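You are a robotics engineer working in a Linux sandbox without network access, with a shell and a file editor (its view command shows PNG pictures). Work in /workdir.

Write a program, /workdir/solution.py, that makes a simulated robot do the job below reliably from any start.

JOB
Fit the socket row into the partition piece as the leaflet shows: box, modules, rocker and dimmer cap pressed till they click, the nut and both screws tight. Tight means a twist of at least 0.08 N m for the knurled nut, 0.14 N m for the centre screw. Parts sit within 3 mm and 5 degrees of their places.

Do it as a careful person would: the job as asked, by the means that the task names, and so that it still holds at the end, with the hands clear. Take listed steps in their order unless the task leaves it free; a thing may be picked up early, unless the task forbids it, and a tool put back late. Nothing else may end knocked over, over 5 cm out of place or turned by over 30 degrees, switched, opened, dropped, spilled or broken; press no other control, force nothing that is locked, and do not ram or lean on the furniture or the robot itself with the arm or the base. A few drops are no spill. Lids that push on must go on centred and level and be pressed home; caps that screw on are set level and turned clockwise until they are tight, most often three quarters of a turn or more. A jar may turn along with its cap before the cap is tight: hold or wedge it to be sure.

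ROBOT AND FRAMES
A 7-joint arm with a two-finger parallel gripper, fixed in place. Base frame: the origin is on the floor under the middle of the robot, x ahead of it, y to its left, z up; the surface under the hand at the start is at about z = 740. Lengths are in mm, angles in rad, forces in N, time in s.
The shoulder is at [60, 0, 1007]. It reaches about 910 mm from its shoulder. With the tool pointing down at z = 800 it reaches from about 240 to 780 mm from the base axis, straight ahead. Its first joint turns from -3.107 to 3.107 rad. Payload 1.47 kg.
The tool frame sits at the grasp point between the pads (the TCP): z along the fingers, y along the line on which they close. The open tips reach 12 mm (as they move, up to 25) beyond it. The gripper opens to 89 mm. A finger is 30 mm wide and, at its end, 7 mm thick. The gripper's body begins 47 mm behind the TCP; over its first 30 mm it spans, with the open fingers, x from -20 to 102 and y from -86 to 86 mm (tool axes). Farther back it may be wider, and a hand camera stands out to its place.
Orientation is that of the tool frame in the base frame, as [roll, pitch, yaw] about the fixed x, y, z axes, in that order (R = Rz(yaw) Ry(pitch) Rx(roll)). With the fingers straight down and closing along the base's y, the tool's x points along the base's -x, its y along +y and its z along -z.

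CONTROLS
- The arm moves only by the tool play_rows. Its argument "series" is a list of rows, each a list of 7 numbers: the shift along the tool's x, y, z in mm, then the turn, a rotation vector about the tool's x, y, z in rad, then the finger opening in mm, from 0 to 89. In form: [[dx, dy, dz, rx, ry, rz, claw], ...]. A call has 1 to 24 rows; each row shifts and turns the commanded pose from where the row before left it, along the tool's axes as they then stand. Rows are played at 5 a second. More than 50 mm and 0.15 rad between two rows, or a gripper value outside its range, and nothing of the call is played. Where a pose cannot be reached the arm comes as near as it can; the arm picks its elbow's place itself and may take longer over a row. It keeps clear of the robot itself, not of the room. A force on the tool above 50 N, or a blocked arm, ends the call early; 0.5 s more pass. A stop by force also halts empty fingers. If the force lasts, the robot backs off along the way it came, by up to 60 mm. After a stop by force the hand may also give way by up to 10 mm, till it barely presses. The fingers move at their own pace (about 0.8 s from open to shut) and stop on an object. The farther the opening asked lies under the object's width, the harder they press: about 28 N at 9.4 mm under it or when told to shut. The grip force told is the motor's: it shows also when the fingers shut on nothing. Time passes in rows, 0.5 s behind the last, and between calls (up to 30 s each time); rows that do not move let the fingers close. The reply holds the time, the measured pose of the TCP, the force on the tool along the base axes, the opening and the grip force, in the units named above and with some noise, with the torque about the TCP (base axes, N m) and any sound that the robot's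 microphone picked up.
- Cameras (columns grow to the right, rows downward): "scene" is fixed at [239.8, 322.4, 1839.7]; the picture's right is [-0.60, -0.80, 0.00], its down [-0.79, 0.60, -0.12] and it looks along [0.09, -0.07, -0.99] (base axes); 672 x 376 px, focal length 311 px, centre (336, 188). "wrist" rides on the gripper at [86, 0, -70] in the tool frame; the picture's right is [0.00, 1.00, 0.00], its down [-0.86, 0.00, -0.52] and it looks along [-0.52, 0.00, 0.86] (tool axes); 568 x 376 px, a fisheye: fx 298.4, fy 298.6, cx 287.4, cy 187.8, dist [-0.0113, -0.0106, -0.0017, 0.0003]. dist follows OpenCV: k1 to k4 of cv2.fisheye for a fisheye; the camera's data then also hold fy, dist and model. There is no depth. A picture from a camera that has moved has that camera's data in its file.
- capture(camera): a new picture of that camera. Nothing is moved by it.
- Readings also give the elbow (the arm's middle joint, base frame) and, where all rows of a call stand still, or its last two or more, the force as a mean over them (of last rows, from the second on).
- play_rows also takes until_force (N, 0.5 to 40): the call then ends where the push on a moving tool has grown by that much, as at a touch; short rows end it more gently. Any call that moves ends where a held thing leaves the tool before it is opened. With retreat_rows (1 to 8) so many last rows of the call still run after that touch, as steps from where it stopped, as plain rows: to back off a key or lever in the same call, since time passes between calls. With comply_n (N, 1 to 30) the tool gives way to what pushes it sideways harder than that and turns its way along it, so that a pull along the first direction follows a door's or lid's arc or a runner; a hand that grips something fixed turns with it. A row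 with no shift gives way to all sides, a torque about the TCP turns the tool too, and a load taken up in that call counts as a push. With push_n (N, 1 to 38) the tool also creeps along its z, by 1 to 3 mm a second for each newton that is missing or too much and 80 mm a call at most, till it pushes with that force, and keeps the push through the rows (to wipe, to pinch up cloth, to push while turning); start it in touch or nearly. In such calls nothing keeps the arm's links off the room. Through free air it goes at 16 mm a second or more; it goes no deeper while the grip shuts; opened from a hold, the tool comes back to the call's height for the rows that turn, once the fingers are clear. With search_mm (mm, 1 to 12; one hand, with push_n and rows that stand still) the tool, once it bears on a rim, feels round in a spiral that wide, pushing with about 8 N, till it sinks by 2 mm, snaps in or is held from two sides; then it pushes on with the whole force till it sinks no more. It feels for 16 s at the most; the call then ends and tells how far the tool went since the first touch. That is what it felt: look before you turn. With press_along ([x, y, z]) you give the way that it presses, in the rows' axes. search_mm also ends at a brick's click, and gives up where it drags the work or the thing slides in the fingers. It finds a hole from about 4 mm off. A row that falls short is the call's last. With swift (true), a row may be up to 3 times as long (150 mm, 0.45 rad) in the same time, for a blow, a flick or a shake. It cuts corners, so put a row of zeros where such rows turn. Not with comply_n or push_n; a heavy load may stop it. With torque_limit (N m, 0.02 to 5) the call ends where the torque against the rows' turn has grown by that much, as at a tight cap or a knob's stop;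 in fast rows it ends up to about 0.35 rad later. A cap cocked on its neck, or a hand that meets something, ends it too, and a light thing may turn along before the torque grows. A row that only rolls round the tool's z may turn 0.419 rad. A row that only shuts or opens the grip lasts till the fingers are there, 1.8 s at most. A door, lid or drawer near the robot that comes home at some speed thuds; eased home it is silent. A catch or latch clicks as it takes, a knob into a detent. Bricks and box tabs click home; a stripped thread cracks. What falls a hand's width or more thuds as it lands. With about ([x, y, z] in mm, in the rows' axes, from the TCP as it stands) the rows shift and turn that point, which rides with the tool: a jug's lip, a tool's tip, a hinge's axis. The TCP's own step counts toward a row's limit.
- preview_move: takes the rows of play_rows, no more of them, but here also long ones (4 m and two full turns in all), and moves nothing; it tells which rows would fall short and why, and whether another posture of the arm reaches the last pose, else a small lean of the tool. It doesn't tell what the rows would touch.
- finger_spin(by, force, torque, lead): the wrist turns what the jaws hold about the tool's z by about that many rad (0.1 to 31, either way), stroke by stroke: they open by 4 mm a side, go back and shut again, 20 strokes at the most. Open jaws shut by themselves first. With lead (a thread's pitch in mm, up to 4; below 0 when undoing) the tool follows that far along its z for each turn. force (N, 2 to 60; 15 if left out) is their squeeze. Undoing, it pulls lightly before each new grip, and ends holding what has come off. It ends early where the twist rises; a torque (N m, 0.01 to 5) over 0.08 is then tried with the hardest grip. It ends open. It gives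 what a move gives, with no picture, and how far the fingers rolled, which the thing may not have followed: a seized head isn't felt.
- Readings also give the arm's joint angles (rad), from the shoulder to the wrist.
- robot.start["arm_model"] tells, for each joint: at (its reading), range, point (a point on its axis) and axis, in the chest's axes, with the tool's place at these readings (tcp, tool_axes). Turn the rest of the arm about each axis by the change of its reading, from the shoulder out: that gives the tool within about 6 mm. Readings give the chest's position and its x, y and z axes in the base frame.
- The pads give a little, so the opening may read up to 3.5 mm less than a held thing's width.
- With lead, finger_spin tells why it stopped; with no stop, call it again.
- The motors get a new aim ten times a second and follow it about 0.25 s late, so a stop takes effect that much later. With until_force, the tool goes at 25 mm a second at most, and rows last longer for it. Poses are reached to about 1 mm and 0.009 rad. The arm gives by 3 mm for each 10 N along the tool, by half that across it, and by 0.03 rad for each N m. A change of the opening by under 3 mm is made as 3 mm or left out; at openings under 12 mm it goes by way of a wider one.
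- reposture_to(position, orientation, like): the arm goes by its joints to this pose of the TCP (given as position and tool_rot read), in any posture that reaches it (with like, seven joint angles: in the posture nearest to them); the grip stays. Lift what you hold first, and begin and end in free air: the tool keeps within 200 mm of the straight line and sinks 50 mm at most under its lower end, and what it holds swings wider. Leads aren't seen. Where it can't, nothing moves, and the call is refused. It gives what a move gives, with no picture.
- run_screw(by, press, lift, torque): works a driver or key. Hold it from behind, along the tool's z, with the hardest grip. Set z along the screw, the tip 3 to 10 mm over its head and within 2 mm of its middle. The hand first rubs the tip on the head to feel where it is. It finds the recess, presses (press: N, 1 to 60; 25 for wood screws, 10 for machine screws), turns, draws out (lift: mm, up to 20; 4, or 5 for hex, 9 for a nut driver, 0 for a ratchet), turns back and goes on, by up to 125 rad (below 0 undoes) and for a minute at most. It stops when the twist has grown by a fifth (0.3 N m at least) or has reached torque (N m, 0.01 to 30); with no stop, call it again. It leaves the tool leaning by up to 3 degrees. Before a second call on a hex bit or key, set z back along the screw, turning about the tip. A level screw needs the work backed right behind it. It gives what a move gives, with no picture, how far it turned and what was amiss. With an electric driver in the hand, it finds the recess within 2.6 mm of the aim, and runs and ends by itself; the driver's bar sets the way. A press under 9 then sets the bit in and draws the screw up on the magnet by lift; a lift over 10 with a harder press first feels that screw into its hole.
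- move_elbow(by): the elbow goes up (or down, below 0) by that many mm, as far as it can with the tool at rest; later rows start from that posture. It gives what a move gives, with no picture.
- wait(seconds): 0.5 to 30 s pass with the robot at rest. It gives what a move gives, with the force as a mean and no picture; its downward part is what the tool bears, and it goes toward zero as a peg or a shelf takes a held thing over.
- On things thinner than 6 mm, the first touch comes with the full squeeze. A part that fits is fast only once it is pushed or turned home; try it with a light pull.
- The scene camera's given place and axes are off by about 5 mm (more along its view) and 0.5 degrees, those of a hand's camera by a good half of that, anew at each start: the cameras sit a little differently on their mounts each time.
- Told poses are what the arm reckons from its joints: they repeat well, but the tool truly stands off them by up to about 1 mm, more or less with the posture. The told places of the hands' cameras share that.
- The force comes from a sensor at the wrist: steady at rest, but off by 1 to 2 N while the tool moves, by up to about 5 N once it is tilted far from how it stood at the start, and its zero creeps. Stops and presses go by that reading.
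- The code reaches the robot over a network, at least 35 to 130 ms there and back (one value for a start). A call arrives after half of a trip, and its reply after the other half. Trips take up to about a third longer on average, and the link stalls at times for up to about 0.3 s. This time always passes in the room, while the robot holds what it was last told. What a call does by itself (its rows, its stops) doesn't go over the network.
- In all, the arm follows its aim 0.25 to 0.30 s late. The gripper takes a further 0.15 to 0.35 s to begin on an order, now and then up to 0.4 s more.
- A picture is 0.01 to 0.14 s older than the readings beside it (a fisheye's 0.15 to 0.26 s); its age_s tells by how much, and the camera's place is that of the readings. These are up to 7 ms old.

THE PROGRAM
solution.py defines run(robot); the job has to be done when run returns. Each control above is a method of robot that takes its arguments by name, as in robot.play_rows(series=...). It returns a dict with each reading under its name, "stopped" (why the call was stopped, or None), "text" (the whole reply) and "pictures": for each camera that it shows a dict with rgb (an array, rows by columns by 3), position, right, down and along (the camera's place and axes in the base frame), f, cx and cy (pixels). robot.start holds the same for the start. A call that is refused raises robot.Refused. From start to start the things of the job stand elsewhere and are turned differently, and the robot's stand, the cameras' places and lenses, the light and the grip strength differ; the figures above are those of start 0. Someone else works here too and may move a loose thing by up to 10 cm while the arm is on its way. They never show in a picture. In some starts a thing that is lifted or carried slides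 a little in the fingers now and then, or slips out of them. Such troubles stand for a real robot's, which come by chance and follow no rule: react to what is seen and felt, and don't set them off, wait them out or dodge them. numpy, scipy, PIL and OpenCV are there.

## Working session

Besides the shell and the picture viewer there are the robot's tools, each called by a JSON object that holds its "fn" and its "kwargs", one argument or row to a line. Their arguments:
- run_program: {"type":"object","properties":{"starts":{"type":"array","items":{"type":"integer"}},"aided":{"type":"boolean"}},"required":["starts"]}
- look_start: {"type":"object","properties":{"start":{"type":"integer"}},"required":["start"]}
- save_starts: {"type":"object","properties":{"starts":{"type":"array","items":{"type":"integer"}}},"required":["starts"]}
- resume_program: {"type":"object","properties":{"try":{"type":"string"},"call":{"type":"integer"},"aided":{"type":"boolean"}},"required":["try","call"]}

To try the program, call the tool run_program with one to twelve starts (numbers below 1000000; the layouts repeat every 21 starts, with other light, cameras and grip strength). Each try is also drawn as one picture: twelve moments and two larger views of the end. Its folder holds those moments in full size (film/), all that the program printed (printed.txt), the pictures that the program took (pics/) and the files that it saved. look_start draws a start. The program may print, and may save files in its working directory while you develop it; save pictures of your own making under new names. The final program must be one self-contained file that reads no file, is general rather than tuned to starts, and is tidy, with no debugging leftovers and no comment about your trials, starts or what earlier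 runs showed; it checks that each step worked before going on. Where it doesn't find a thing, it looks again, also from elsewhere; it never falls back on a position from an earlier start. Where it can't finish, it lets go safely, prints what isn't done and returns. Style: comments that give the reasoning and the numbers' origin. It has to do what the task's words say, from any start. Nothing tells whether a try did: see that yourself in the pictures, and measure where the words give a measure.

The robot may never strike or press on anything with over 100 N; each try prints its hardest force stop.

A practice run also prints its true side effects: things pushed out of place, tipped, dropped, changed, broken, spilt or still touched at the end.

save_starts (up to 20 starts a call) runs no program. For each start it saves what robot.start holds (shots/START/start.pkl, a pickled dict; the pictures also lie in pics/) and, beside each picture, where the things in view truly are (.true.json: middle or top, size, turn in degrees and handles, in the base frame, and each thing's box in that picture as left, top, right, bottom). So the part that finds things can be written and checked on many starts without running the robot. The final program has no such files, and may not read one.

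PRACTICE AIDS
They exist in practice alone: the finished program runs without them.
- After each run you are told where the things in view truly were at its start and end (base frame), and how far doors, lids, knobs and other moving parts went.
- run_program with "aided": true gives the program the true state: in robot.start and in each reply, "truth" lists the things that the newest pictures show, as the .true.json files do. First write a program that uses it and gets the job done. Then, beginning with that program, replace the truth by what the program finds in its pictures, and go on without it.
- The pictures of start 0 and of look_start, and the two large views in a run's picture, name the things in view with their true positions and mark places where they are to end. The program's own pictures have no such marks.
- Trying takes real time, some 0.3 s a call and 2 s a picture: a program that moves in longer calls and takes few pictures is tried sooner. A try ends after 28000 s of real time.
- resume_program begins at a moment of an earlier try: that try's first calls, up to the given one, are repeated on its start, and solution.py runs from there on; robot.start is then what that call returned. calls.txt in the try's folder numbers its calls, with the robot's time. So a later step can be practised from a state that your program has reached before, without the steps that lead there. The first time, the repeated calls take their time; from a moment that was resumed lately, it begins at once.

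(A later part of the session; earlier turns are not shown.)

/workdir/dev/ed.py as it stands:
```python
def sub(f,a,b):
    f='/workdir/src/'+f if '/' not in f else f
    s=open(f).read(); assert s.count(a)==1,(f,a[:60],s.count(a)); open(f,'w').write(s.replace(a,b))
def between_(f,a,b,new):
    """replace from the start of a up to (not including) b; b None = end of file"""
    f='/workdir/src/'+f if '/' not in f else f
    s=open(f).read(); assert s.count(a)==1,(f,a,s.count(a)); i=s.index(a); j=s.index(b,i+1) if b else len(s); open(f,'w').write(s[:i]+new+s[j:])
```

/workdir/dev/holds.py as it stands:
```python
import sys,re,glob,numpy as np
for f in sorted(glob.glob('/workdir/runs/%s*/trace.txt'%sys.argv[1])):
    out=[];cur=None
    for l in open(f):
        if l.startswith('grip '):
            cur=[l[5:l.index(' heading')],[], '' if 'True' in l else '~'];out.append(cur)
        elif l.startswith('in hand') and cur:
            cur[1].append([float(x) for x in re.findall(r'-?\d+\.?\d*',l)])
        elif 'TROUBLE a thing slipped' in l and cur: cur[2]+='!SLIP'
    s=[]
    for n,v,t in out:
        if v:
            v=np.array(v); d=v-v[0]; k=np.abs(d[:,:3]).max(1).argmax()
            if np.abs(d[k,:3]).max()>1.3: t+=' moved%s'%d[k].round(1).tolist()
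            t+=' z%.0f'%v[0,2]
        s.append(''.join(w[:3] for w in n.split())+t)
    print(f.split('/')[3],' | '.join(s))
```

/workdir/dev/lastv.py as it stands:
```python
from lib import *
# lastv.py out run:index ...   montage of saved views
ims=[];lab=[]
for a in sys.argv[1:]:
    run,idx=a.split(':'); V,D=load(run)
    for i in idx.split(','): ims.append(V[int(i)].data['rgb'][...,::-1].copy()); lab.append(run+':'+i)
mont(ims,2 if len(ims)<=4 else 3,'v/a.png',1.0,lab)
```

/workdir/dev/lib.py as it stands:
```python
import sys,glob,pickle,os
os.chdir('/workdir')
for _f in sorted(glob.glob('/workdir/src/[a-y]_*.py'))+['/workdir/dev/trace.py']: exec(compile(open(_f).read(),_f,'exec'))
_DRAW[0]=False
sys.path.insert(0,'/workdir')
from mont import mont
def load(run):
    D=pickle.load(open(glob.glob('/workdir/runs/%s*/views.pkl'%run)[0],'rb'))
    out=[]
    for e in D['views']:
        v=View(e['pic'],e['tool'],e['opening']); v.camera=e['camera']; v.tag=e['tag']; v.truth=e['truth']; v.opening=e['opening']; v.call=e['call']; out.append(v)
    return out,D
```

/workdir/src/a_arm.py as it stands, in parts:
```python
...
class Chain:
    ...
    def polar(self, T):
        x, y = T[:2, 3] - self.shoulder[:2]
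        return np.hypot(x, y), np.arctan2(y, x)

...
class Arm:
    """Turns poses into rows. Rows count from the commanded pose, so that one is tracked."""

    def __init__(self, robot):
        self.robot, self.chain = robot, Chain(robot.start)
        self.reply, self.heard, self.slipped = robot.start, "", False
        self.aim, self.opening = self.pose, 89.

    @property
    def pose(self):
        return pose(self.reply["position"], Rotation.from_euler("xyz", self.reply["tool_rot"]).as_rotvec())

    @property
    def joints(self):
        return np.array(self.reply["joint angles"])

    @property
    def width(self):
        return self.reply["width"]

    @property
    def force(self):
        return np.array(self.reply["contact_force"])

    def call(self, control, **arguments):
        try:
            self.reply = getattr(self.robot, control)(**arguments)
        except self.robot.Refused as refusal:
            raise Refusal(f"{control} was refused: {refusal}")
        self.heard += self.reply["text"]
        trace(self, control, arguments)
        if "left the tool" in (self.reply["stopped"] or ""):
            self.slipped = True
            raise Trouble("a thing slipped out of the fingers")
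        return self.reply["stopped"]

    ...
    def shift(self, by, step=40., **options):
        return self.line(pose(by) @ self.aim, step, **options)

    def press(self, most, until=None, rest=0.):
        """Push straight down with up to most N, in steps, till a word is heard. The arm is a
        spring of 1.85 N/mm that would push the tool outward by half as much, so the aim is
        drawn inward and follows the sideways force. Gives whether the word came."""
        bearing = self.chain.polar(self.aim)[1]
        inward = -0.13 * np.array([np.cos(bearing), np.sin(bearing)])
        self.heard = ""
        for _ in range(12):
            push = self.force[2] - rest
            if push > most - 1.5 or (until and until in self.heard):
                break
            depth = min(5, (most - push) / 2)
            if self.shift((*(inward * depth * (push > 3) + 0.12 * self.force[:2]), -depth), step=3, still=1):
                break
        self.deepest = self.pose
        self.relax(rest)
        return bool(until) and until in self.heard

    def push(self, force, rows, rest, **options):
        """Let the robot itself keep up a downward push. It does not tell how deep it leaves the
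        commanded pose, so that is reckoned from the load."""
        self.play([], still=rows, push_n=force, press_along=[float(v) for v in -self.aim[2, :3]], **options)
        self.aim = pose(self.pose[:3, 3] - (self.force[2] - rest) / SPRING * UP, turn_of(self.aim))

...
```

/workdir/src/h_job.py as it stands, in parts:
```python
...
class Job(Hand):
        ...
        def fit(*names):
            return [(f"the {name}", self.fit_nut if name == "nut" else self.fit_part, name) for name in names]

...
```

```bash
cd /workdir && sed -n '/#222 /,/#242 /p' runs/044_start36/trace.txt | cut -c1-200; echo; sed -n '/#322 /,/#333 /p' runs/044_start33/trace.txt | cut -c1-200; grep -n "hardest" runs/044*/trace.txt | awk -F: '{print $1}' | uniq -c; grep -m1 -B6 "hardest" runs/044_start33/trace.txt | cut -c1-250
```

```text
  #222 rows3  t 375.2 [610.0, 232.2, 841.4] F [-0.2, -0.5, 1.8] w 20.0 0.3 j3 -0.04 heard: snap | stopped in row 3: the held thing left the tool; the commanded pose is now the measured one
TROUBLE a thing slipped out of the fingers
== saved trouble222 at call 222
  #223 rows6  t 377.0 [610.1, 232.2, 920.2] F [0.6, 0.4, -0.2] w 19.6 0.0 j3 -0.04 
grip dimmer module heading 90.0 lean 0.0 opening 62.0 True
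  #224 rows3  t 379.6 [610.0, 232.2, 920.7] F [0.6, 0.3, 0.1] w 88.8 0.1 j3 -0.04 
  #225 reposture_to  t 382.1 [609.0, 231.8, 922.0] F [0.7, 0.1, 0.3] w 88.8 0.0 j3 0.04 
  #226 rows1  t 383.0 [609.0, 231.8, 922.1] F [0.7, 0.0, 0.3] w 88.8 0.0 j3 0.04 
  #227 capture 40 None
   fit 48 ['dimmer module'] [610.02 231.98 778.86] [  0.06  -0.02 -45.38] share 0.89 n 137 miss 0.29
   squared 1.8164632
  #228 rows3  t 384.8 [609.0, 231.8, 922.0] F [0.7, 0.2, 0.3] w 62.0 0.1 j3 0.04 
  #229 rows1  t 385.6 [609.9, 231.9, 907.2] F [0.5, 0.2, 0.0] w 62.0 0.0 j3 0.04 
  #230 rows13 {'until_force': 6} t 390.0 [610.2, 231.8, 833.1] F [0.5, 0.1, 0.1] w 62.0 0.1 j3 0.05 
  #231 rows3  t 391.9 [609.6, 232.5, 833.4] F [-2.3, 0.4, 2.4] w 46.0 27.9 j3 0.05 
  #232 rows4  t 393.3 [610.2, 232.4, 922.3] F [1.0, 0.5, -1.0] w 46.0 26.9 j3 0.06 heard: pop
  #233 rows1  t 394.3 [610.3, 232.2, 922.4] F [1.1, 0.2, -0.9] w 46.0 28.6 j3 0.06 
  #234 capture 41 dimmer module
   fit 49 ['dimmer module'] [610.16 232.2  867.14] [  0.2    0.02 -45.36] share 0.75 n 118 miss 0.31
   fit 50 ['dimmer module'] [609.95 232.01 866.83] [  0.09   0.03 -45.37] share 0.77 n 118 miss 0.23
   fit 51 ['dimmer module'] [611.69 233.71 866.74] [  0.     0.06 -45.33] share 0.55 n 120 miss 0.25
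   fit 52 ['dimmer module'] [611.04 232.63 858.2 ] [  2.47  -0.87 -45.29] share 0.18 n 119 miss 0.56
   fit 53 ['dimmer module'] [610.28 232.29 853.85] [  1.39  -0.48 -45.46] share 0.18 n 120 miss 0.35
in hand [-0.21 -0.01 55.26] [ 0.04  0.05 90.05]
  #235 reposture_to  t 395.6 [609.3, 232.1, 909.4] F [0.7, -0.1, -0.7] w 46.0 27.8 j3 0.06 
  #236 rows1  t 397.2 [609.5, 231.8, 907.9] F [0.5, 0.0, -0.7] w 46.0 27.9 j3 0.01 
  #237 capture 42 dimmer module
   fit 54 ['dimmer module'] [609.37 231.74 852.42] [  0.27  -0.03 -45.42] share 0.72 n 118 miss 0.24
   fit 55 ['dimmer module'] [609.32 231.68 852.32] [  0.23  -0.03 -45.42] share 0.72 n 118 miss 0.23
   fit 56 ['dimmer module'] [611.41 233.8  851.66] [  2.8   -1.06 -45.38] share 0.60 n 120 miss 0.37
   fit 57 ['dimmer module'] [610.41 232.81 843.69] [  2.51  -0.9  -45.42] share 0.27 n 118 miss 0.33
   fit 58 ['dimmer module'] [607.02 229.34 836.84] [ -1.52   0.72 -45.32] share 0.13 n 120 miss 0.58
in hand [-0.24  0.04 55.48] [ 0.09  0.12 90.11]
   fit 59 ['partition'] [534.79 307.57 740.09] [  0.01  -0.01 -45.37] share 0.90 n 99 miss 0.17
  #238 rows2 {'until_force': 8} t 399.9 [609.6, 232.1, 867.3] F [1.0, 0.4, -0.3] w 46.0 28.3 j3 0.01 
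  #239 rows19 {'until_force': 5} t 403.6 [610.2, 232.3, 842.9] F [0.8, 0.3, -1.1] w 9.6 27.6 j3 0.01 stopped in row 14: the held thing left the tool; the commanded pose is now the measured one
TROUBLE a thing slipped out of the fingers
== saved trouble239 at call 239
  #240 rows6  t 405.4 [610.6, 232.9, 923.6] F [0.9, 0.3, -0.6] w 9.6 28.1 j3 0.02 
  #241 rows3  t 407.7 [610.6, 232.5, 923.8] F [1.1, 0.2, -0.3] w 88.8 0.0 j3 0.02  | heard: thud
  #242 reposture_to  t 409.7 [477.0, 215.4, 967.7] F [0.7, 0.3, 0.1] w 88.8 0.0 j3 0.04 

  #322 reposture_to  t 547.8 [90.6, 477.1, 859.6] F [-0.4, 0.3, 0.1] w 88.8 0.2 j3 0.05 stops so far: 1, the hardest at 53 N
  #323 rows1  t 549.5 [88.7, 477.6, 859.6] F [-0.4, 0.2, 0.0] w 88.8 0.0 j3 0.06  | stops so far: 1, the hardest at 53 N
  #324 capture 56 None
   fit 66 ['socket cover'] [ 90.42 476.57 740.36] [ 0.01  0.02 49.35] share 1.00 n 137 miss 0.10
   squared 1.4644895
  #325 rows3  t 551.3 [89.3, 476.7, 859.7] F [-0.2, 0.2, 0.0] w 70.7 0.0 j3 0.06  | stops so far: 1, the hardest at 53 N
  #326 rows1  t 552.1 [90.4, 476.6, 844.5] F [-0.3, 0.1, -0.1] w 70.7 0.0 j3 0.06 stops so far: 1, the hardest at 53 N
  #327 rows13 {'until_force': 6} t 555.8 [90.6, 476.7, 769.5] F [-0.3, 0.3, 0.1] w 70.7 0.0 j3 0.06 stops so far: 1, the hardest at 53 N
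  #328 rows3  t 558.0 [90.6, 476.6, 769.6] F [-0.3, 0.3, 0.2] w 54.8 27.0 j3 0.06  | stops so far: 1, the hardest at 53 N
  #329 rows4  t 559.4 [90.2, 476.5, 859.2] F [-0.2, 0.0, -0.1] w 48.3 1.8 j3 0.08 heard: thud | stops so far: 1, the hardest at 53 N
  #330 rows1  t 559.8 [90.1, 476.7, 859.2] F [-0.3, 0.4, 0.0] w 44.0 0.0 j3 0.09  | stops so far: 1, the hardest at 53 N | stopped in row 1: the held thing left the tool; the commanded pose is now the
TROUBLE a thing slipped out of the fingers
== saved trouble330 at call 330
  #331 rows6  t 561.7 [90.6, 476.7, 939.6] F [-0.4, 0.3, 0.2] w 0.0 22.9 j3 0.10 stops so far: 1, the hardest at 53 N
  #332 rows3  t 563.9 [90.3, 476.5, 939.1] F [-0.3, 0.4, 0.1] w 88.8 0.0 j3 0.10  | stops so far: 1, the hardest at 53 N
  #333 reposture_to  t 565.6 [-3.4, 438.7, 966.2] F [-0.1, 0.4, -0.5] w 88.8 0.0 j3 0.03 stops so far: 1, the hardest at 53 N
    349 runs/044_start33/trace.txt
  #213 rows3  t 366.9 [453.9, 318.9, 845.4] F [-2.0, -1.4, 15.8] w 20.0 1.4 j3 -0.03 
  #214 rows3  t 368.2 [454.1, 319.1, 845.3] F [-3.5, -2.9, 23.9] w 20.5 2.1 j3 -0.03 
  #215 rows3  t 369.4 [454.2, 319.2, 845.3] F [-5.5, -3.5, 31.8] w 20.8 3.5 j3 -0.03 
  #216 rows3  t 370.7 [454.3, 319.4, 845.2] F [-6.9, -5.0, 39.8] w 21.3 4.5 j3 -0.03 
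  #217 rows3  t 372.5 [453.1, 318.3, 845.4] F [-8.3, -6.8, 44.6] w 18.4 10.3 j3 -0.03 
  #218 rows2  t 373.8 [452.2, 317.7, 845.4] F [-6.4, -4.9, 42.7] w 16.5 1.5 j3 -0.03 
  #219 rows2  t 375.0 [453.0, 318.3, 845.6] F [-0.9, -0.1, 0.9] w 20.5 0.5 j3 -0.03 stops so far: 1, the hardest at 53 N | stopped in row 2: the force on the tool passed its limit at 53 N (the readings are from after the stop); the commanded pose is 
```

```bash
cd /workdir && for r in 035 036 037 038 039 04; do python3 dev/holds.py $r | cut -c1-420; done
```

```text
035_start1 
035_start14 
035_start15 
036_start0 
037_start22 cap z32 | box z44 | powmod z53 | datmod z52 | swimod z53 | dimmod moved[0.6, -0.3, 4.3, -1.2, 1.5, -0.0] z53 | fra~ | fra | fra z19 | soccov z30 | datcov moved[-0.0, 1.3, 0.1, -0.1, 0.0, 0.1] z29 | firscr | secscr | dri~ z198 | dri~ moved[2.6, 0.5, 0.3, -0.4, 0.5, 0.1] z198
037_start23 nut z28 | box z44 | powmod z53 | datmod moved[2.4, 1.1, -0.2, -0.1, 0.4, 0.0] z53 | swimod moved[1.7, 1.5, 0.3, -0.2, 0.3, -0.1] z52 | dimmod z53 | fra~ | fra!SLIP | fra moved[-0.9, -2.0, -0.0, 0.2, -0.2, 0.0] z19 | soccov z29 | datcov z29 | firscr | secscr | dri~ moved[-3.1, 0.9, -0.7, 0.5, -1.0, -0.1] z196 | roc moved[-2.5, -1.4, -0.3, -0.0, -0.1, 0.4] z29 | roc z28 | roc moved[2.0, -0.1, -0.4, -1.8, -1
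037_start27 roc z29 | secscr~ | box z44 | powmod z54 | datmod z53 | swimod z53 | dimmod moved[-1.4, 1.1, 0.1, 0.1, -0.2, 0.1] z53 | fra~ | fra moved[-0.5, -1.4, -0.2, 0.0, -0.2, 0.0] z19 | soccov z29 | datcov~ | datcov moved[-1.6, -1.2, -0.4, -0.0, -0.5, 0.1] z29 | firscr | secscr | secscr | dri~ z191 | roc z29 | dimcov z27 | nut z27 | cap z32
037_start30 cap z33 | firscr~ | box z44 | powmod~!SLIP | powmod z53 | datmod!SLIP z53
037_start32 dimmod~ | box | box | box moved[0.2, 0.0, -1.6, 0.6, -0.6, -0.0] z44 | box moved[-0.0, -0.1, -1.8, 0.6, -0.6, -0.1] z44 | box z44 | box z44
037_start33 nut z27 | box z44 | powmod | powmod | powmod!SLIP z53
037_start36 box z44 | powmod z53 | datmod moved[1.6, 0.6, -0.4, -0.1, 0.2, -0.0] z53 | swimod~ | swimod z53 | dimmod!SLIP | dimmod!SLIP z53
037_start39 firscr~ | box moved[3.3, 0.1, -0.4, 0.7, 0.9, 0.6] z44 | powmod z53 | datmod~ | datmod z53 | swimod | swimod | swimod moved[-0.1, -1.8, -0.9, 0.0, 0.0, -0.1] z53 | dimmod!SLIP
038_start22 
039_start22 
040_start22 
041_start22 
042_start22 
043_start22 
044_start23 nut z27 | box z44 | powmod z33 | datmod z42 | swimod z40 | dimmod!SLIP z33 | dimmod z54 | fra~ | fra
044_start30 cap z33 | firscr~ | firscr~ | firscr~ | firscr~ | firscr~ | firscr~ | firscr~ | firscr~ | firscr~ | firscr~ | firscr~ | firscr~ | firscr~ | firscr~ | firscr~ | firscr~ | firscr~ | firscr~ | firscr~ | firscr~ | firscr~ | firscr~ | firscr~ | firscr~ | firscr~ | firscr~ | firscr~ | firscr~ | firscr~ | firscr~ | firscr~ | firscr~ | firscr~ | firscr~ | firscr~ | firscr~ | firscr~ | firscr~ | firscr~ | firscr~ 
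044_start32 dimmod~ | dimmod z32 | box moved[-0.6, -0.0, -1.9, 2.0, -2.2, 0.5] z45 | powmod z32 | datmod z32 | swimod z53 | dimmod z32 | fra~ | fra z18 | soccov z29 | datcov z29 | firscr | secscr~ | secscr | dri z154 | roc z30 | dimcov z28 | nut z27 | cap~ | cap z32
044_start33 nut z28 | box z44 | powmod z32 | datmod z32 | swimod moved[4.2, 0.1, 1.4, -0.0, 1.8, -0.1] z33 | swimod z52 | dimmod z32 | fra~ | fra z17 | soccov!SLIP | soccov z29 | datcov z29 | firscr~ | firscr | firscr | secscr | dri z153 | roc~ | roc | roc z29 | dimcov z28 | nut z27 | cap z33
044_start36 box z44 | powmod z32 | datmod z32 | swimod~ | swimod z32 | dimmod!SLIP z32 | dimmod!SLIP z55
044_start39 firscr~ | box moved[0.2, -0.0, 3.5, -0.9, -0.8, 0.0] z44 | powmod z53 | datmod~ | datmod z32 | swimod!SLIP z32 | swimod z53 | dimmod!SLIP z32 | dimmod z54 | fra~ | fra z18 | soccov z30 | datcov | datcov | datcov z30 | firscr | firscr | secscr | dri moved[-1.5, -0.9, 5.5, -1.1, -1.4, 0.1] z154 | roc~ | roc z30 | dimcov z28 | nut z28 | cap z32
```

```bash
cd /workdir && for s in 23 30 33 36 39; do echo "=== $s"; grep -B5 "TROUBLE a thing slipped" runs/037_start$s/trace.txt | grep -v "fit " | cut -c1-150; done; echo; grep -B8 "in hand.* 4[0-9]\.[0-9]*\] " runs/044_start23/trace.txt | grep -v "fit " | sed -n 20,60p | cut -c1-150
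```

```text
=== 23
  #263 rows1  t 419.1 [389.7, 249.9, 834.8] F [-0.3, -0.5, 0.5] w 88.8 0.2 j3 0.07 
  #264 rows13 {'until_force': 6} t 422.7 [390.4, 249.9, 759.1] F [0.0, -0.1, 0.5] w 88.8 0.0 j3 0.01 
  #265 rows3  t 424.5 [390.2, 249.8, 759.2] F [-0.3, -0.3, 0.7] w 81.2 27.5 j3 0.01 
  #266 rows4  t 425.9 [389.9, 250.0, 849.3] F [-0.4, -0.4, 0.7] w 80.4 1.3 j3 0.02 
  #267 rows1  t 426.4 [390.2, 250.1, 848.6] F [-0.2, -0.2, 0.3] w 70.4 0.0 j3 0.02  | stopped in row 1: the held thing left the tool; the commanded po
TROUBLE a thing slipped out of the fingers
=== 30
  #181 rows13 {'until_force': 6} t 323.9 [681.4, -405.6, 796.3] F [-0.4, 0.1, 0.0] w 62.1 0.0 j3 -0.04 stops so far: 1, the hardest at 50 N
  #182 rows3  t 325.8 [681.3, -405.5, 796.3] F [-0.3, 0.1, 0.0] w 46.1 27.6 j3 -0.04  | stops so far: 1, the hardest at 50 N
  #183 rows4  t 327.2 [680.6, -405.0, 885.6] F [-0.3, 0.1, -1.2] w 46.1 28.1 j3 -0.04 stops so far: 1, the hardest at 50 N
  #184 reposture_to  t 330.6 [343.0, -159.4, 886.7] F [-0.3, 0.1, -0.8] w 46.1 27.7 j3 0.02 stops so far: 1, the hardest at 50 N
  #185 rows2 {'until_force': 8} t 334.4 [343.1, -158.7, 808.0] F [-0.4, 0.3, -0.2] w 32.3 1.6 j3 0.06 stops so far: 1, the hardest at 50 N | stopped i
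TROUBLE a thing slipped out of the fingers
--
in hand [ 0.19 -0.36 53.  ] [  0.28  -0.29 -89.8 ]
  #238 reposture_to  t 403.4 [477.2, -159.4, 899.5] F [1.0, 2.5, 0.1] w 28.5 2.4 j3 0.23 stops so far: 1, the hardest at 50 N | stopped: the held thin
TROUBLE a thing slipped out of the fingers
=== 33
  #167 rows1  t 269.5 [561.0, 97.4, 884.2] F [-0.1, 0.0, -0.6] w 45.9 27.2 j3 -0.04 
  #168 capture 37 power module
in hand [-0.63  0.7  53.23] [ -0.17   0.14 -89.76]
  #169 reposture_to  t 271.5 [355.8, 418.8, 907.4] F [-0.1, -0.1, 0.1] w 25.1 1.9 j3 0.02 stopped: the held thing left the tool; the commanded pose is
TROUBLE a thing slipped out of the fingers
=== 36
  #200 rows3  t 309.9 [572.7, 40.3, 882.7] F [0.8, 0.3, 0.1] w 62.0 0.1 j3 -0.01 
  #201 rows1  t 310.7 [573.8, 40.1, 868.5] F [1.3, 0.1, -0.1] w 62.0 0.0 j3 -0.01 
  #202 rows13 {'until_force': 6} t 314.3 [573.9, 40.3, 793.2] F [1.0, 0.3, 0.1] w 62.0 0.2 j3 -0.01 
  #203 rows3  t 316.1 [573.9, 40.2, 793.4] F [1.0, 0.1, 0.1] w 46.0 28.1 j3 -0.01 
  #204 rows4  t 317.5 [573.4, 39.9, 882.8] F [1.0, 0.3, 0.0] w 34.1 1.2 j3 -0.01 stopped in row 4: the held thing left the tool; the commanded pose is
TROUBLE a thing slipped out of the fingers
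--
in hand [ 0.66 -0.69 53.03] [  0.22  -0.25 -89.77]
  #230 reposture_to  t 347.3 [603.9, 170.0, 900.0] F [-0.4, 3.5, 0.0] w 34.1 1.4 j3 0.01 stopped: the held thing left the tool; the commanded pose is 
TROUBLE a thing slipped out of the fingers
=== 39
  #247 rows1  t 407.7 [112.7, -449.5, 867.9] F [0.2, -0.1, -0.1] w 62.0 0.1 j3 -0.22 
  #248 rows13 {'until_force': 6} t 411.3 [112.8, -449.1, 792.1] F [0.2, -0.4, -0.2] w 62.0 0.1 j3 -0.21 
  #249 rows3  t 413.7 [112.3, -449.1, 792.3] F [0.2, 0.0, 0.3] w 46.0 28.0 j3 -0.21 
  #250 rows4  t 415.1 [112.4, -448.4, 882.3] F [-0.2, 0.4, 0.6] w 44.4 18.7 j3 -0.25 
  #251 rows1  t 415.5 [112.5, -448.7, 882.8] F [0.2, -0.2, -0.2] w 31.9 1.8 j3 -0.25  | heard: thud | stopped in row 1: the held thing left the tool; 
TROUBLE a thing slipped out of the fingers

  #134 capture 30 box
in hand [ 0.26  0.54 43.56] [  0.69  -1.33 -89.48]
--
  #182 rows3  t 323.1 [309.2, -375.7, 772.0] F [-0.6, -0.2, 0.3] w 69.6 27.5 j3 -0.03 
  #183 rows4  t 324.5 [309.7, -375.7, 861.9] F [-0.6, -0.1, -1.1] w 70.0 27.5 j3 -0.04 
  #184 rows1  t 325.3 [309.6, -375.6, 861.6] F [-0.7, 0.0, -0.8] w 70.0 28.1 j3 -0.04 
  #185 capture 37 data module
in hand [ 0.01  0.46 41.79] [-0.39 -0.38  0.44]
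  #186 reposture_to  t 327.9 [494.7, 25.3, 895.5] F [-0.5, -0.2, -0.7] w 70.0 27.9 j3 0.45 
  #187 rows1  t 328.8 [495.2, 24.9, 895.2] F [-0.4, -0.1, -0.6] w 70.0 27.9 j3 0.45 
  #188 capture 38 data module
in hand [ 0.12  0.46 41.67] [-0.48 -0.33  0.47]
--
  #209 rows13 {'until_force': 6} t 364.1 [431.3, -376.8, 772.0] F [-0.2, -0.3, 0.1] w 86.0 0.1 j3 -0.01 
  #210 rows3  t 366.4 [431.3, -376.8, 772.3] F [-0.3, -0.3, -0.1] w 69.6 28.1 j3 -0.01 
  #211 rows4  t 367.8 [431.3, -376.9, 861.2] F [-0.3, -0.1, -1.0] w 70.0 27.7 j3 -0.02 
  #212 rows1  t 368.6 [431.5, -377.2, 862.2] F [-0.2, -0.4, -0.6] w 70.0 28.2 j3 -0.02 
  #213 capture 41 switch module
in hand [-0.72  0.34 40.23] [-0.05 -0.61  0.24]
  #214 reposture_to  t 371.5 [495.1, -45.8, 893.2] F [-0.3, -0.2, -0.7] w 70.0 27.7 j3 0.17 
  #215 rows1  t 372.3 [495.4, -46.3, 893.4] F [-0.1, -0.4, -0.6] w 70.0 27.6 j3 0.17 
  #216 capture 42 switch module
in hand [-0.69  0.32 40.22] [-0.04 -0.74  0.29]
```

```bash
cd /workdir && cat dev/lands.py; python3 dev/lands.py 044 | cut -c1-600; grep -h -E "off its place" runs/044*/trace.txt | sort | cut -c1-120
```

```text
import sys,re,glob,collections
D=collections.defaultdict(list)
for run in sys.argv[1:]:
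  for f in sorted(glob.glob('/workdir/runs/%s*/trace.txt'%run)):
    cur=None
    for l in open(f):
        if l.startswith('grip '): cur=[f.split('/')[3].split('start')[1]+':']; D[l[5:l.index(' heading')]].append(cur)
        elif l.startswith(('landed','searched','pecked','bit touch')) and cur:
            v=[float(x) for x in re.findall(r'-?\d+\.?\d*(?:e-\d+)?',l)]
            if l[0]=='b': cur.append('b%.1f'%v[-1]); continue
            x=v[1]-35.5*round(v[1]/35.5)
            cur.append('%s%.1f'%(l[0],v[0])+('(%.1f,%.1f)'%(x,v[2]) if l[0]!='l' else ''))
for k,v in D.items(): print(k,'|',' '.join(''.join(c) for c in v if len(c)>1))
nut | 32:l6.5 33:l7.1 39:l6.9
box | 23:l40.5s0.5(-0.0,-0.0)l40.2s0.4(-0.1,0.4) 32:l39.9s0.7(0.1,0.3)l40.5s0.6(0.1,0.6) 33:l40.6s0.8(0.3,-0.1) 36:l39.9s0.5(-0.1,0.1) 39:l28.9s0.6(-0.5,0.4)l41.8s1.5(-0.6,-0.1)
power module | 23:l11.5 32:l12.6 33:l12.7 36:l12.5 39:l0.7
data module | 23:l3.2 32:l12.7 33:l12.4 36:l12.5 39:l12.5
switch module | 23:l4.7 32:l0.8 33:l11.0 33:l2.7s2.5(0.1,0.7) 36:l12.2 39:l12.7 39:l1.7
dimmer module | 23:l12.5 23:l0.4 32:l12.7 33:l12.5 36:l12.8 39:l12.7 39:l0.9
frame | 32:l-0.3 33:l-0.2 39:l-0.5
cap | 32:l0.9 33:l3.4 39:l0.9
first screw | 32:p-1.0(4.6,-0.3) 33:p-0.8(4.9,-0.5) 39:p-0.9(4.4,0.3)
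socket cover | 32:l4.8s0.2(-0.2,-0.9) 33:l0.1 39:l0.0
data cover | 32:l4.5s-0.6(0.2,-0.4) 33:l4.6s-0.8(1.7,-0.6) 39:l0.2
second screw | 32:p-1.0(4.9,-0.9) 33:p-0.7(4.8,-1.1) 39:p-0.7(4.9,0.3)
driver | 32:b-2.5b-1.6 33:b-1.1b-1.3 39:b-0.9b-1.2b-1.4
rocker | 32:l3.7s0.6(-0.1,-0.6) 33:l2.6s-0.5(-0.1,-2.6) 39:l3.4s2.9(-5.4,-1.1)l3.3s2.5(0.8,2.9)l2.7s3.2(6.9,-2.9)l3.2s-0.3(-2.2,0.6)
dimmer cover | 32:l0.2 33:l0.2 39:l-0.1
box off its place [ 0.04  0.07 -0.29] [-0.2   0.12  0.21] 0.9823321554770318
box off its place [ 0.11  0.48 -0.21] [-0.08  0.18  0.2 ] 0.987220447284345
box off its place [ 0.25 -0.48 -0.22] [ 0.08 -0.12  0.05] 0.9896907216494846
box off its place [-0.1  -0.04 -0.1 ] [-0.05  0.09  0.18] 0.9968847352024922
box off its place [-0.4  -0.34 -0.2 ] [ 0.12 -0.11  0.14] 0.9896193771626297
cap off its place [ 0.15  0.66 -0.45] [ 0.13 -0.06  0.  ] 1.0
cap off its place [-0.23 -0.22 -0.33] [-0.26 -0.06 -0.  ] 0.9878048780487805
cap off its place [-0.75  0.26 -0.51] [0.12 0.15 0.  ] 1.0
data cover off its place [ 0.37 -0.35  0.04] [ 0.01  0.62 -0.4 ] 0.9302325581395349
data cover off its place [ 0.51 -0.97  0.51] [-0.36 -0.18  0.12] 0.8487394957983193
data cover off its place [ 0.67 -0.07  0.1 ] [-0.23 -0.54 -0.75] 0.9767441860465116
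data module off its place [ 0.6   0.09 -0.61] [ 0.35 -0.2  -0.54] 0.943502824858757
data module off its place [ 0.81  0.16 -0.01] [ 0.15 -1.02  0.44] 0.96045197740113
data module off its place [-0.01  0.18 -0.75] [-0.17  0.02 -0.89] 0.9467455621301775
data module off its place [-0.3   0.03  0.55] [ 0.25  0.84 -1.17] 0.8870056497175142
data module off its place [-0.35 -0.46 -1.38] [-0.38  0.13  0.06] 0.9774011299435028
dimmer cover off its place [ 0.26  0.72 -0.73] [-0.21  0.13  0.15] 1.0
dimmer cover off its place [ 0.5   1.15 -0.74] [-0.12  0.01  0.17] 0.9210526315789473
dimmer cover off its place [-0.18  0.08 -0.42] [ 0.11  0.08 -0.39] 0.9722222222222222
dimmer module off its place [ 0.75 -1.18  0.74] [-0.28 -1.08 -0.05] 0.9343065693430657
dimmer module off its place [-0.57 -0.77  1.14] [-0.55 -0.1   0.3 ] 0.9562043795620438
dimmer module off its place [-0.79 -1.5   0.77] [-1.03  0.18  0.26] 0.9166666666666666
dimmer module off its place [0.27 1.33 0.35] [ 0.36 -0.24 -0.09] 1.0
frame off its place [-0.28 -0.13  0.48] [-0.15  0.19  0.05] 0.9416342412451362
frame off its place [0.07 0.42 0.64] [ 0.27 -0.28  0.07] 0.940959409594096
frame off its place [0.16 0.35 0.22] [-0.19 -0.25  0.16] 0.9405204460966543
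nut off its place [ 0.23 -0.07  0.26] [ 0.03 -0.02  0.  ] 1.0
nut off its place [ 0.27  0.71 -0.39] [ 0.07  0.01 -0.  ] 0.96875
nut off its place [-0.69  0.64  0.03] [-0.07 -0.    0.  ] 1.0
power module off its place [-0.15  0.83 -0.8 ] [-0.28  0.37 -0.51] 0.9939393939393939
power module off its place [-0.16 -0.25 -0.86] [-0.4   0.09 -0.59] 0.9939393939393939
power module off its place [-0.22 -0.2  -0.34] [-0.34 -0.27  0.09] 0.9878787878787879
power module off its place [-0.69  0.28 -1.  ] [-0.29  0.26  0.2 ] 0.9757575757575757
power module off its place [0.16 0.43 0.38] [ 0.16 -0.21  0.17] 1.0
rocker off its place [ 0.58 -0.16  1.14] [-0.36 -0.02 -0.39] 0.9444444444444444
rocker off its place [-0.11  0.44 -0.06] [ 1.06 -0.01  0.02] 1.0
rocker off its place [-0.94  0.89 -1.75] [ 0.03 -0.5   0.39] 0.9722222222222222
socket cover off its place [ 0.16 -0.01 -0.49] [-0.09  0.11  0.1 ] 1.0
socket cover off its place [-0.3   0.39 -0.58] [ 0.07 -0.22  0.3 ] 0.9927007299270073
socket cover off its place [-0.38  0.87 -0.57] [ 0.03  0.08 -0.34] 1.0
switch module off its place [ 0.41 -0.21 -0.3 ] [-0.37 -0.44  0.1 ] 0.9884393063583815
switch module off its place [-0.09 -0.34 -0.18] [-0.24 -0.29 -0.04] 0.968944099378882
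switch module off its place [-0.46 -0.71 -0.41] [-0.24  0.27 -0.06] 0.9767441860465116
switch module off its place [0.1  0.03 0.27] [-0.15  0.38 -0.78] 0.9130434782608695
switch module off its place [0.79 0.01 0.04] [ 0.14 -0.8   0.16] 1.0
```

```bash
cd /workdir && sed -n '/saved tightening/,/saved the rocker/p' runs/044_start39/trace.txt | cut -c1-330 | tail -52
```

```text
  #554 rows2 {'push_n': 10, 'press_along': [0.002838227217513165, -4.7429798599240213e-05, 0.999995971100222], 'search_mm': 4} t 911.4 [320.5, -377.2, 842.8] F [-0.9, -1.3, 7.4] w 55.2 28.1 j3 -0.08  | the tool went since the first touch: [2.3, 5.3, -0.1]
searched 2.9420920768843644 [30.15 -1.07 72.93]
  #555 rows2  t 912.4 [319.3, -376.3, 843.9] F [0.1, -0.5, -0.2] w 55.2 27.7 j3 -0.08 
  #556 rows1  t 913.2 [319.4, -376.6, 846.9] F [0.2, -0.2, -0.4] w 55.2 27.8 j3 -0.08 
  #557 rows2 {'until_force': 5} t 914.2 [316.5, -380.7, 846.8] F [0.0, -0.1, -0.3] w 55.2 27.7 j3 -0.08 
  #558 rows5 {'until_force': 5} t 915.9 [316.8, -381.0, 843.2] F [0.2, -0.2, 0.4] w 55.2 27.8 j3 -0.09 stopped in row 5: FORCE
landed 3.3420920768844553 [35.45 -1.   73.33]
  #559 rows2 {'push_n': 10, 'press_along': [0.002838227217513165, -4.742979859924065e-05, 0.999995971100222], 'search_mm': 4} t 933.1 [319.0, -384.4, 842.4] F [0.5, -1.0, 1.8] w 54.8 27.8 j3 -0.11  | the tool went since the first touch: [1.9, -2.8, -0.5]
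searched 2.542092076884387 [36.25  2.93 72.53]
  #560 rows1  t 933.9 [318.6, -383.7, 844.3] F [-0.1, -0.4, -0.2] w 54.8 27.2 j3 -0.11 
  #561 rows1 {'until_force': 5} t 934.7 [318.1, -381.5, 845.6] F [0.3, -0.2, -0.4] w 54.8 28.0 j3 -0.11 
  #562 rows5 {'until_force': 5} t 936.3 [318.2, -381.5, 842.6] F [0.1, -0.3, 0.2] w 54.8 27.4 j3 -0.11 stopped in row 5: FORCE
landed 2.7420920768844326 [34.7   0.25 72.73]
  #563 rows2 {'push_n': 10, 'press_along': [0.002838227217513986, -4.742979859890021e-05, 0.9999959711002219], 'search_mm': 4} t 951.7 [310.4, -384.5, 843.1] F [-0.6, -4.2, 6.7] w 55.2 27.5 j3 -0.14  | the tool went since the first touch: [-7.8, -2.7, 0.7]
searched 3.2420920768844326 [42.35 -2.93 73.23]
  #564 rows2  t 952.7 [310.6, -381.9, 843.4] F [-1.1, -1.1, 2.5] w 55.2 27.6 j3 -0.14 
  #565 rows1  t 953.5 [309.9, -380.8, 843.7] F [-0.1, -0.5, -0.3] w 55.2 27.4 j3 -0.14 
  #566 rows3 {'until_force': 5} t 954.8 [318.8, -382.7, 846.8] F [0.0, -0.2, -0.3] w 55.2 27.5 j3 -0.13 
  #567 rows5  t 956.5 [317.9, -382.2, 895.6] F [0.0, -0.2, -0.4] w 55.2 28.1 j3 -0.14 
  #568 reposture_to  t 957.5 [317.8, -382.1, 895.3] F [-0.2, -0.6, 0.0] w 55.2 27.8 j3 -0.14 
  #569 rows1  t 958.3 [317.7, -381.9, 894.9] F [0.0, -0.4, -0.2] w 55.2 27.6 j3 -0.14 
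  #570 capture 93 rocker
   fit 105 ['rocker'] [ 318.52 -381.8   865.43] [   0.5     0.13 -134.9 ] share 0.89 n 45 miss 0.17
in hand [-0.53 -0.47 29.47] [-0.04 -0.17  0.03]
   fit 106 ['partition'] [ 342.89 -356.81  739.78] [   0.04    0.02 -134.86] share 1.00 n 95 miss 0.12
  #571 rows2 {'until_force': 8} t 960.7 [317.3, -381.8, 853.0] F [0.0, 0.0, -0.3] w 55.2 27.9 j3 -0.14 
  #572 rows9 {'until_force': 5} t 963.1 [317.7, -382.4, 842.4] F [-0.2, -0.4, 0.5] w 54.8 27.0 j3 -0.14 stopped in row 9: FORCE
landed 3.1727300240891054 [35.51  0.6  73.13]
  #573 rows2 {'push_n': 10, 'press_along': [-0.0020396949349785975, 0.0003384325451920615, 0.999997862551708], 'search_mm': 4} t 980.3 [319.1, -381.0, 838.9] F [-1.1, -0.2, 8.5] w 55.2 27.9 j3 -0.16  | the tool went since the first touch: [1.4, 2.0, -3.4]
searched -0.3272699759108946 [33.34  0.56 69.63]
  #574 rows2  t 981.3 [319.0, -380.1, 839.3] F [1.1, -3.8, -0.4] w 55.2 27.9 j3 -0.16 
  #575 rows2  t 982.3 [319.0, -380.0, 839.2] F [1.6, -4.6, -0.1] w 55.2 27.4 j3 -0.16 
  #576 rows2  t 983.4 [319.0, -380.0, 839.1] F [1.4, -4.4, -0.1] w 55.2 27.8 j3 -0.16 
  #577 rows1  t 984.2 [319.0, -380.0, 839.1] F [1.4, -4.5, 0.2] w 55.2 28.0 j3 -0.16 
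  #578 capture 94 rocker
   fit 107 ['rocker'] [ 319.76 -380.05  809.78] [   0.45   -0.02 -134.2 ] share 0.71 n 45 miss 0.10
   fit 108 ['rocker'] [ 319.2  -380.34  809.75] [   2.51    0.88 -134.27] share 0.84 n 45 miss 0.10
in hand [ 0.16 -0.28 29.35] [-0.07 -1.97  0.11]
  #579 rows3  t 985.6 [319.6, -380.5, 838.9] F [-1.4, 0.2, 9.0] w 55.2 27.8 j3 -0.16 
  #580 rows3  t 986.8 [319.7, -380.8, 838.8] F [-2.3, 1.4, 17.3] w 55.2 27.6 j3 -0.16 
  #581 rows3  t 988.1 [319.0, -380.6, 837.6] F [-4.2, 4.3, 25.5] w 55.2 28.0 j3 -0.17 heard: snap
  #582 rows3  t 989.3 [318.9, -380.6, 837.7] F [5.0, -8.6, -6.7] w 55.2 27.4 j3 -0.17 
  #583 rows2  t 990.3 [319.0, -380.6, 837.7] F [1.7, -4.4, 0.3] w 55.2 27.8 j3 -0.17 
  #584 rows2  t 991.3 [319.0, -380.6, 837.7] F [1.6, -4.2, 0.5] w 55.2 28.2 j3 -0.17 
  #585 rows3  t 993.4 [319.0, -380.6, 837.6] F [0.0, -0.5, 0.1] w 64.0 0.0 j3 -0.17 
  #586 rows3  t 994.6 [318.6, -379.6, 927.9] F [0.0, -0.1, -0.1] w 64.0 0.2 j3 -0.18 
  #587 rows3  t 996.4 [318.4, -379.7, 926.9] F [-0.2, -0.3, -0.3] w 88.9 0.0 j3 -0.18 
  #588 rows1  t 997.2 [318.4, -379.7, 926.9] F [0.1, -0.2, -0.2] w 88.9 0.1 j3 -0.18 
  #589 capture 95 None
   fit 109 ['rocker'] [ 319.25 -381.9   808.05] [  -0.58   -0.29 -134.54] share 0.97 n 72 miss 0.19
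rocker off its place [-0.94  0.89 -1.75] [ 0.03 -0.5   0.39] 0.9722222222222222
== saved the rocker at call 589
```

```bash
cd /workdir && grep -n -E "^grip|fit .*(data cover)|bad width|^find|^at data" runs/044_start39/trace.txt | cut -c1-170 | grep -A12 "grip data cover" | head -30; grep -c "bad width" runs/04*/trace.txt runs/037*/trace.txt | grep -v ":0"; for f in runs/044*/trace.txt runs/037*/trace.txt; do echo $f $(sed -n '/saved finding/,$p' $f | grep -E "^find" | awk '{print $2 $3}' | uniq -c | tr '\n' ' '); done
```

```text
577:grip data cover heading 180.0 lean 0.0 opening 71.0 True
582:   fit 84 ['data cover'] [ 658.16 -174.77  739.2 ] [ 0.   -0.   30.11] share 0.99 n 112 miss 0.18
588:bad width 0.0
591:grip data cover heading 180.0 lean 0.0 opening 71.0 True
596:   fit 85 ['data cover'] [ 658.91 -174.5   739.2 ] [-0.   -0.   29.72] share 0.13 n 112 miss 0.34
612:find data cover merit 0.77 score 0.80 off 0.03 share 0.99 376 next 0.12 [-0.24  0.41  0.12]
614:grip data cover heading 270.0 lean 0.0 opening 71.0 True
620:   fit 86 ['data cover'] [ 570.98 -206.53  740.06] [-0.02 -0.01 28.75] share 1.00 n 119 miss 0.13
629:   fit 87 ['data cover'] [ 570.99 -205.79  829.51] [-0.37 -0.3  28.63] share 0.99 n 85 miss 0.17
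635:   fit 88 ['data cover'] [ 368.33 -331.27  862.51] [-0.42 -0.1  44.98] share 0.87 n 85 miss 0.20
643:   fit 90 ['data cover'] [ 368.67 -331.73  809.95] [-0.33 -0.16 44.97] share 0.94 n 85 miss 0.23
650:   fit 91 ['data cover'] [ 369.15 -332.01  810.31] [-0.26 -0.31 45.18] share 0.85 n 119 miss 0.24
653:grip first screw heading 0.0 lean 4.999999999999992 opening 25.0 True
659:grip first screw heading 0.0 lean 4.999999999999992 opening 25.0 True
688:grip second screw heading 0.0 lean 4.999999999999992 opening 25.0 True
718:grip driver heading 90.0 lean 40.00000000000001 opening 58 True
788:grip rocker heading 14.999999999999998 lean 24.000000000000004 opening 80.97866569548825 False
807:grip rocker heading 0.0 lean 0.0 opening 71.0 True
885:grip dimmer cover heading 90.0 lean 0.0 opening 71.0 True
runs/044_start39/trace.txt:1
runs/044_start23/trace.txt 1 nutmerit 9 framemerit
runs/044_start30/trace.txt
runs/044_start32/trace.txt
runs/044_start33/trace.txt 1 nutmerit 1 socketcover
runs/044_start36/trace.txt 5 dimmermodule
runs/044_start39/trace.txt 1 datacover
runs/037_start22/trace.txt
runs/037_start23/trace.txt 1 nutmerit 1 framemerit
runs/037_start27/trace.txt 1 rockermerit
runs/037_start30/trace.txt 1 powermodule 7 datamodule
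runs/037_start32/trace.txt 1 boxmerit
runs/037_start33/trace.txt 1 nutmerit 8 powermodule
runs/037_start36/trace.txt 6 dimmermodule
runs/037_start39/trace.txt 1 switchmodule 7 dimmermodule
```

```bash
cd /workdir && sed -n '/saved finding/,$p' runs/044_start30/trace.txt | grep -E "^grip|^rake|screw fit|capture|brass|bad" | head -40 | cut -c1-150; grep "^at " runs/044_start30/trace.txt | grep -E "screw|cap"; grep -oh "heard: [a-z, ]*" runs/044*/trace.txt runs/037*/trace.txt | sort | uniq -c
```

```text
grip cap heading 90.0 lean 0.0 opening 52 True
  #68 capture 19 None
  #75 capture 20 cap
rake first screw [ 0.37 70.    0.  ] 39.99999999999999
  #92 capture 21 None
  #95 capture 22 None
  #98 capture 23 None
  #101 capture 24 None
brass spot 0.5201632 [ 3.5 12.5]
  #104 capture 25 None
   screw fit [ 507.01 -121.17  739.3 ] -71.04478046724032 [np.float64(0.978), np.float64(0.831)] 1.1592388
grip first screw heading 59.99999999999999 lean 0.0 opening 31.928203230275507 False
  #108 capture 26 None
   screw fit [ 498.59 -111.35  739.3 ] 56.533466076664496 [np.float64(0.333), np.float64(0.333)] 0.5707594
  #112 capture 27 None
  #115 capture 28 None
  #118 capture 29 None
  #121 capture 30 None
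brass spot 0.52898705 [-1.   0.5]
  #124 capture 31 None
   screw fit [ 507.21 -121.61  739.3 ] -70.6891432034791 [np.float64(0.967), np.float64(0.778)] 1.1830524
grip first screw heading 59.99999999999999 lean 0.0 opening 31.928203230275507 False
  #128 capture 32 None
   screw fit [ 498.18 -125.41  739.3 ] -69.09381307360977 [np.float64(0.379), np.float64(0.377)] 0.58516055
  #132 capture 33 None
  #135 capture 34 None
  #138 capture 35 None
  #141 capture 36 None
brass spot 0.47810838 [-1. -1.]
  #144 capture 37 None
   screw fit [ 507.02 -121.4   739.3 ] -70.80951218488899 [np.float64(0.97), np.float64(0.787)] 1.0802866
grip first screw heading 59.99999999999999 lean 0.0 opening 31.928203230275507 False
  #148 capture 38 None
   screw fit [ 496.33 -108.01  739.3 ] 56.66209030194287 [np.float64(0.359), np.float64(0.36)] 0.60306895
  #152 capture 39 None
  #155 capture 40 None
  #158 capture 41 None
  #161 capture 42 None
brass spot 0.5167665 [-1. -1.]
  #164 capture 43 None
at cap [-2.54 10.33  0.87] 0
at first screw [130.37  -0.85   0.  ] -33
at second screw [125.51 147.02   0.  ] 36
      8 heard: click
      3 heard: click 
      4 heard: pop
      1 heard: pop 
     54 heard: snap
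     10 heard: snap 
      1 heard: thud
      2 heard: thud 
```

```bash
cd /workdir/dev && python3 lastv.py 044_start30:25,26; grep -n "heard: pop" ../runs/0{37,44}*/trace.txt | cut -c1-190
```

```text
../runs/044_start23/trace.txt:405:  #263 rows4  t 448.3 [495.2, -117.6, 922.8] F [-0.5, -0.1, -0.7] w 46.0 27.6 j3 0.12 heard: pop
../runs/044_start33/trace.txt:813:  #549 rows4  t 950.6 [451.1, 316.2, 839.8] F [1.9, 0.8, -1.7] w 54.8 27.1 j3 0.02 heard: pop | stops so far: 1, the hardest at 53 N
../runs/044_start36/trace.txt:372:  #232 rows4  t 393.3 [610.2, 232.4, 922.3] F [1.0, 0.5, -1.0] w 46.0 26.9 j3 0.06 heard: pop
../runs/044_start39/trace.txt:372:  #232 rows4  t 397.6 [317.9, -381.6, 922.1] F [-0.2, -0.6, -1.0] w 46.0 28.0 j3 -0.10 heard: pop
../runs/044_start39/trace.txt:453:  #284 rows4  t 472.4 [267.6, -432.8, 921.8] F [0.2, -0.3, -0.9] w 46.0 27.8 j3 0.01 heard: pop
```

View /workdir/v/a.png

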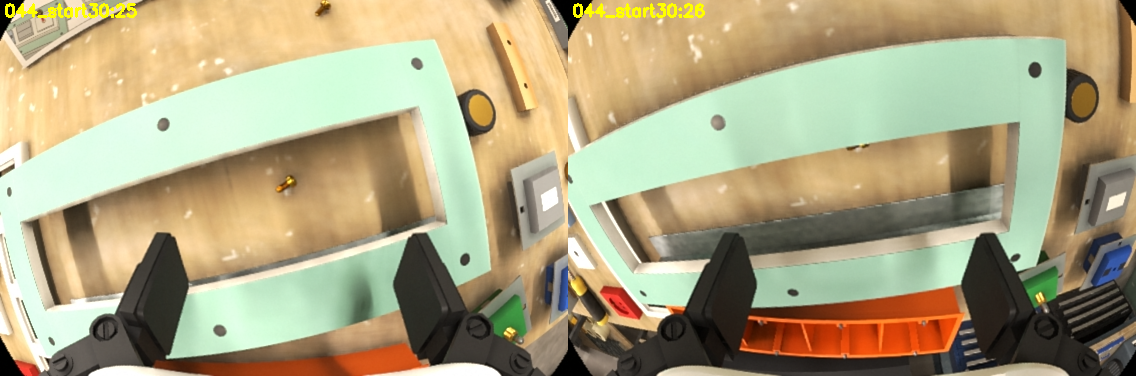

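```bash
cd /workdir
cd dev && python3 - <<'E'
from ed import *
# ---- arm
sub('a_arm.py','''        self.reply, self.heard, self.slipped = robot.start, "", False
''','''        self.reply, self.heard = robot.start, ""
        self.slipped = False
''')
sub('a_arm.py','''        if "left the tool" in (self.reply["stopped"] or ""):
''','''        # Fingers that press while they stand apart give way, which is told as a slip too.
        if "left the tool" in (self.reply["stopped"] or "") and self.opening == 0:
''')
sub('a_arm.py','''    def call(self, control''','''    @property
    def snapped(self):
        """A push fit is heard to snap as it takes and to pop if it is pulled out again."""
        return self.heard.rfind("snap") > self.heard.rfind("pop")

    def call(self, control''')
between_('a_arm.py','    def press(self','    def push(self','''    def press(self, rest):
        """Push straight down, in steps, till a push fit snaps. They take up to 45 N, and at 50 N
        the robot stops by itself. The arm would push the tool outward by half as much, so the
        aim is drawn inward and follows the sideways force."""
        bearing = self.chain.polar(self.aim)[1]
        inward = -0.13 * np.array([np.cos(bearing), np.sin(bearing)])
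        for _ in range(12):
            push = self.force[2] - rest
            if push > 45.5 or self.snapped:
                break
            depth = min(5, (47 - push) / 2)
            if self.shift((*(inward * depth * (push > 3) + 0.12 * self.force[:2]), -depth), step=3, still=1):
                break
        # Some push is left on, since a pull of 5 N may undo the fit.
        push = self.force[2] - rest
        if push > 8:
            self.shift((self.reply["position"] - self.aim[:3, 3]) * (1 - 6 / push), step=3, still=1)

''')
E
grep -h -A8 "heard: snap" ../runs/044_start32/trace.txt | grep "#" | cut -c1-130 | head -30
```

```text
  #134 rows3  t 270.6 [426.5, 341.5, 800.1] F [-5.4, -5.6, 22.1] w 2.4 24.1 j3 0.05 heard: snap
  #135 rows3  t 271.8 [426.4, 341.5, 800.1] F [4.8, 4.0, -6.0] w 2.4 24.9 j3 0.05 
  #136 rows2  t 272.9 [426.5, 341.6, 800.1] F [1.2, -0.1, 1.3] w 2.4 24.4 j3 0.05 
  #137 rows3  t 274.9 [426.5, 341.6, 800.2] F [-0.7, -0.1, 0.3] w 16.0 0.1 j3 0.05 
  #138 rows3  t 276.1 [423.0, 340.2, 889.2] F [-0.6, -0.4, 0.3] w 16.0 0.0 j3 0.07 
  #139 rows3  t 278.6 [423.1, 340.5, 889.1] F [-0.9, -0.6, 0.5] w 88.7 0.1 j3 0.07 
  #140 rows1  t 279.4 [423.1, 340.5, 889.1] F [-0.7, -0.6, 0.3] w 88.7 0.1 j3 0.07 
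  #141 capture 28 None
  #164 rows3  t 316.0 [354.4, 419.7, 841.0] F [-2.8, -4.5, 22.6] w 20.7 2.5 j3 0.07 heard: snap
  #165 rows4  t 317.4 [353.0, 419.3, 842.9] F [-0.6, -0.7, 0.2] w 19.7 0.0 j3 0.08 
  #166 rows3  t 318.7 [353.8, 418.2, 932.9] F [-0.5, -0.6, -0.2] w 19.7 0.1 j3 0.09 
  #167 rows3  t 320.9 [353.7, 418.4, 933.3] F [-0.4, -0.2, 0.0] w 88.4 0.0 j3 0.09 
  #168 rows1  t 321.8 [353.7, 418.4, 933.3] F [-0.5, -0.2, 0.0] w 88.4 0.1 j3 0.09 
  #169 capture 32 None
  #192 rows3  t 360.5 [403.6, 368.9, 840.9] F [-4.4, -4.1, 24.0] w 20.7 3.1 j3 0.06 heard: snap
  #193 rows4  t 361.9 [403.1, 368.1, 843.4] F [-0.9, -0.1, 0.1] w 19.7 0.0 j3 0.07 
  #194 rows3  t 363.1 [402.9, 368.5, 934.0] F [-0.7, -0.1, 0.0] w 19.7 0.0 j3 0.08 
  #195 rows3  t 365.2 [403.1, 368.6, 933.5] F [-0.6, 0.2, 0.1] w 88.4 0.1 j3 0.08 
  #196 rows1  t 366.0 [403.1, 368.6, 933.5] F [-0.7, 0.0, 0.2] w 88.4 0.1 j3 0.08 
  #197 capture 36 None
  #219 rows3  t 399.4 [452.9, 317.7, 830.5] F [-8.5, -6.4, 30.6] w 45.9 28.0 j3 0.02 heard: snap
  #220 rows4  t 400.8 [452.9, 317.8, 830.5] F [5.5, 4.8, -7.7] w 45.9 27.8 j3 0.02 
  #221 rows2  t 401.8 [452.9, 317.8, 830.5] F [-2.9, 0.6, 1.3] w 45.9 27.4 j3 0.02 
  #222 rows3  t 403.2 [453.2, 317.8, 829.5] F [-0.7, 0.0, 0.2] w 55.1 0.1 j3 0.02 
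  #223 rows3  t 404.5 [453.4, 317.5, 919.4] F [-0.7, -0.1, -0.6] w 55.1 0.0 j3 0.03 
  #224 rows3  t 406.4 [453.7, 317.6, 919.8] F [-0.6, -0.3, -0.3] w 88.7 0.2 j3 0.03 
  #225 rows1  t 407.2 [453.7, 317.6, 919.8] F [-0.6, -0.1, -0.3] w 88.7 0.0 j3 0.03 
  #226 capture 41 None
  #250 rows3  t 443.9 [503.1, 268.2, 840.7] F [-6.8, -2.5, 30.3] w 20.7 2.1 j3 -0.01 heard: snap
  #251 rows4  t 445.4 [501.9, 267.2, 844.1] F [-0.5, -0.5, 0.2] w 19.7 0.0 j3 -0.01 
```

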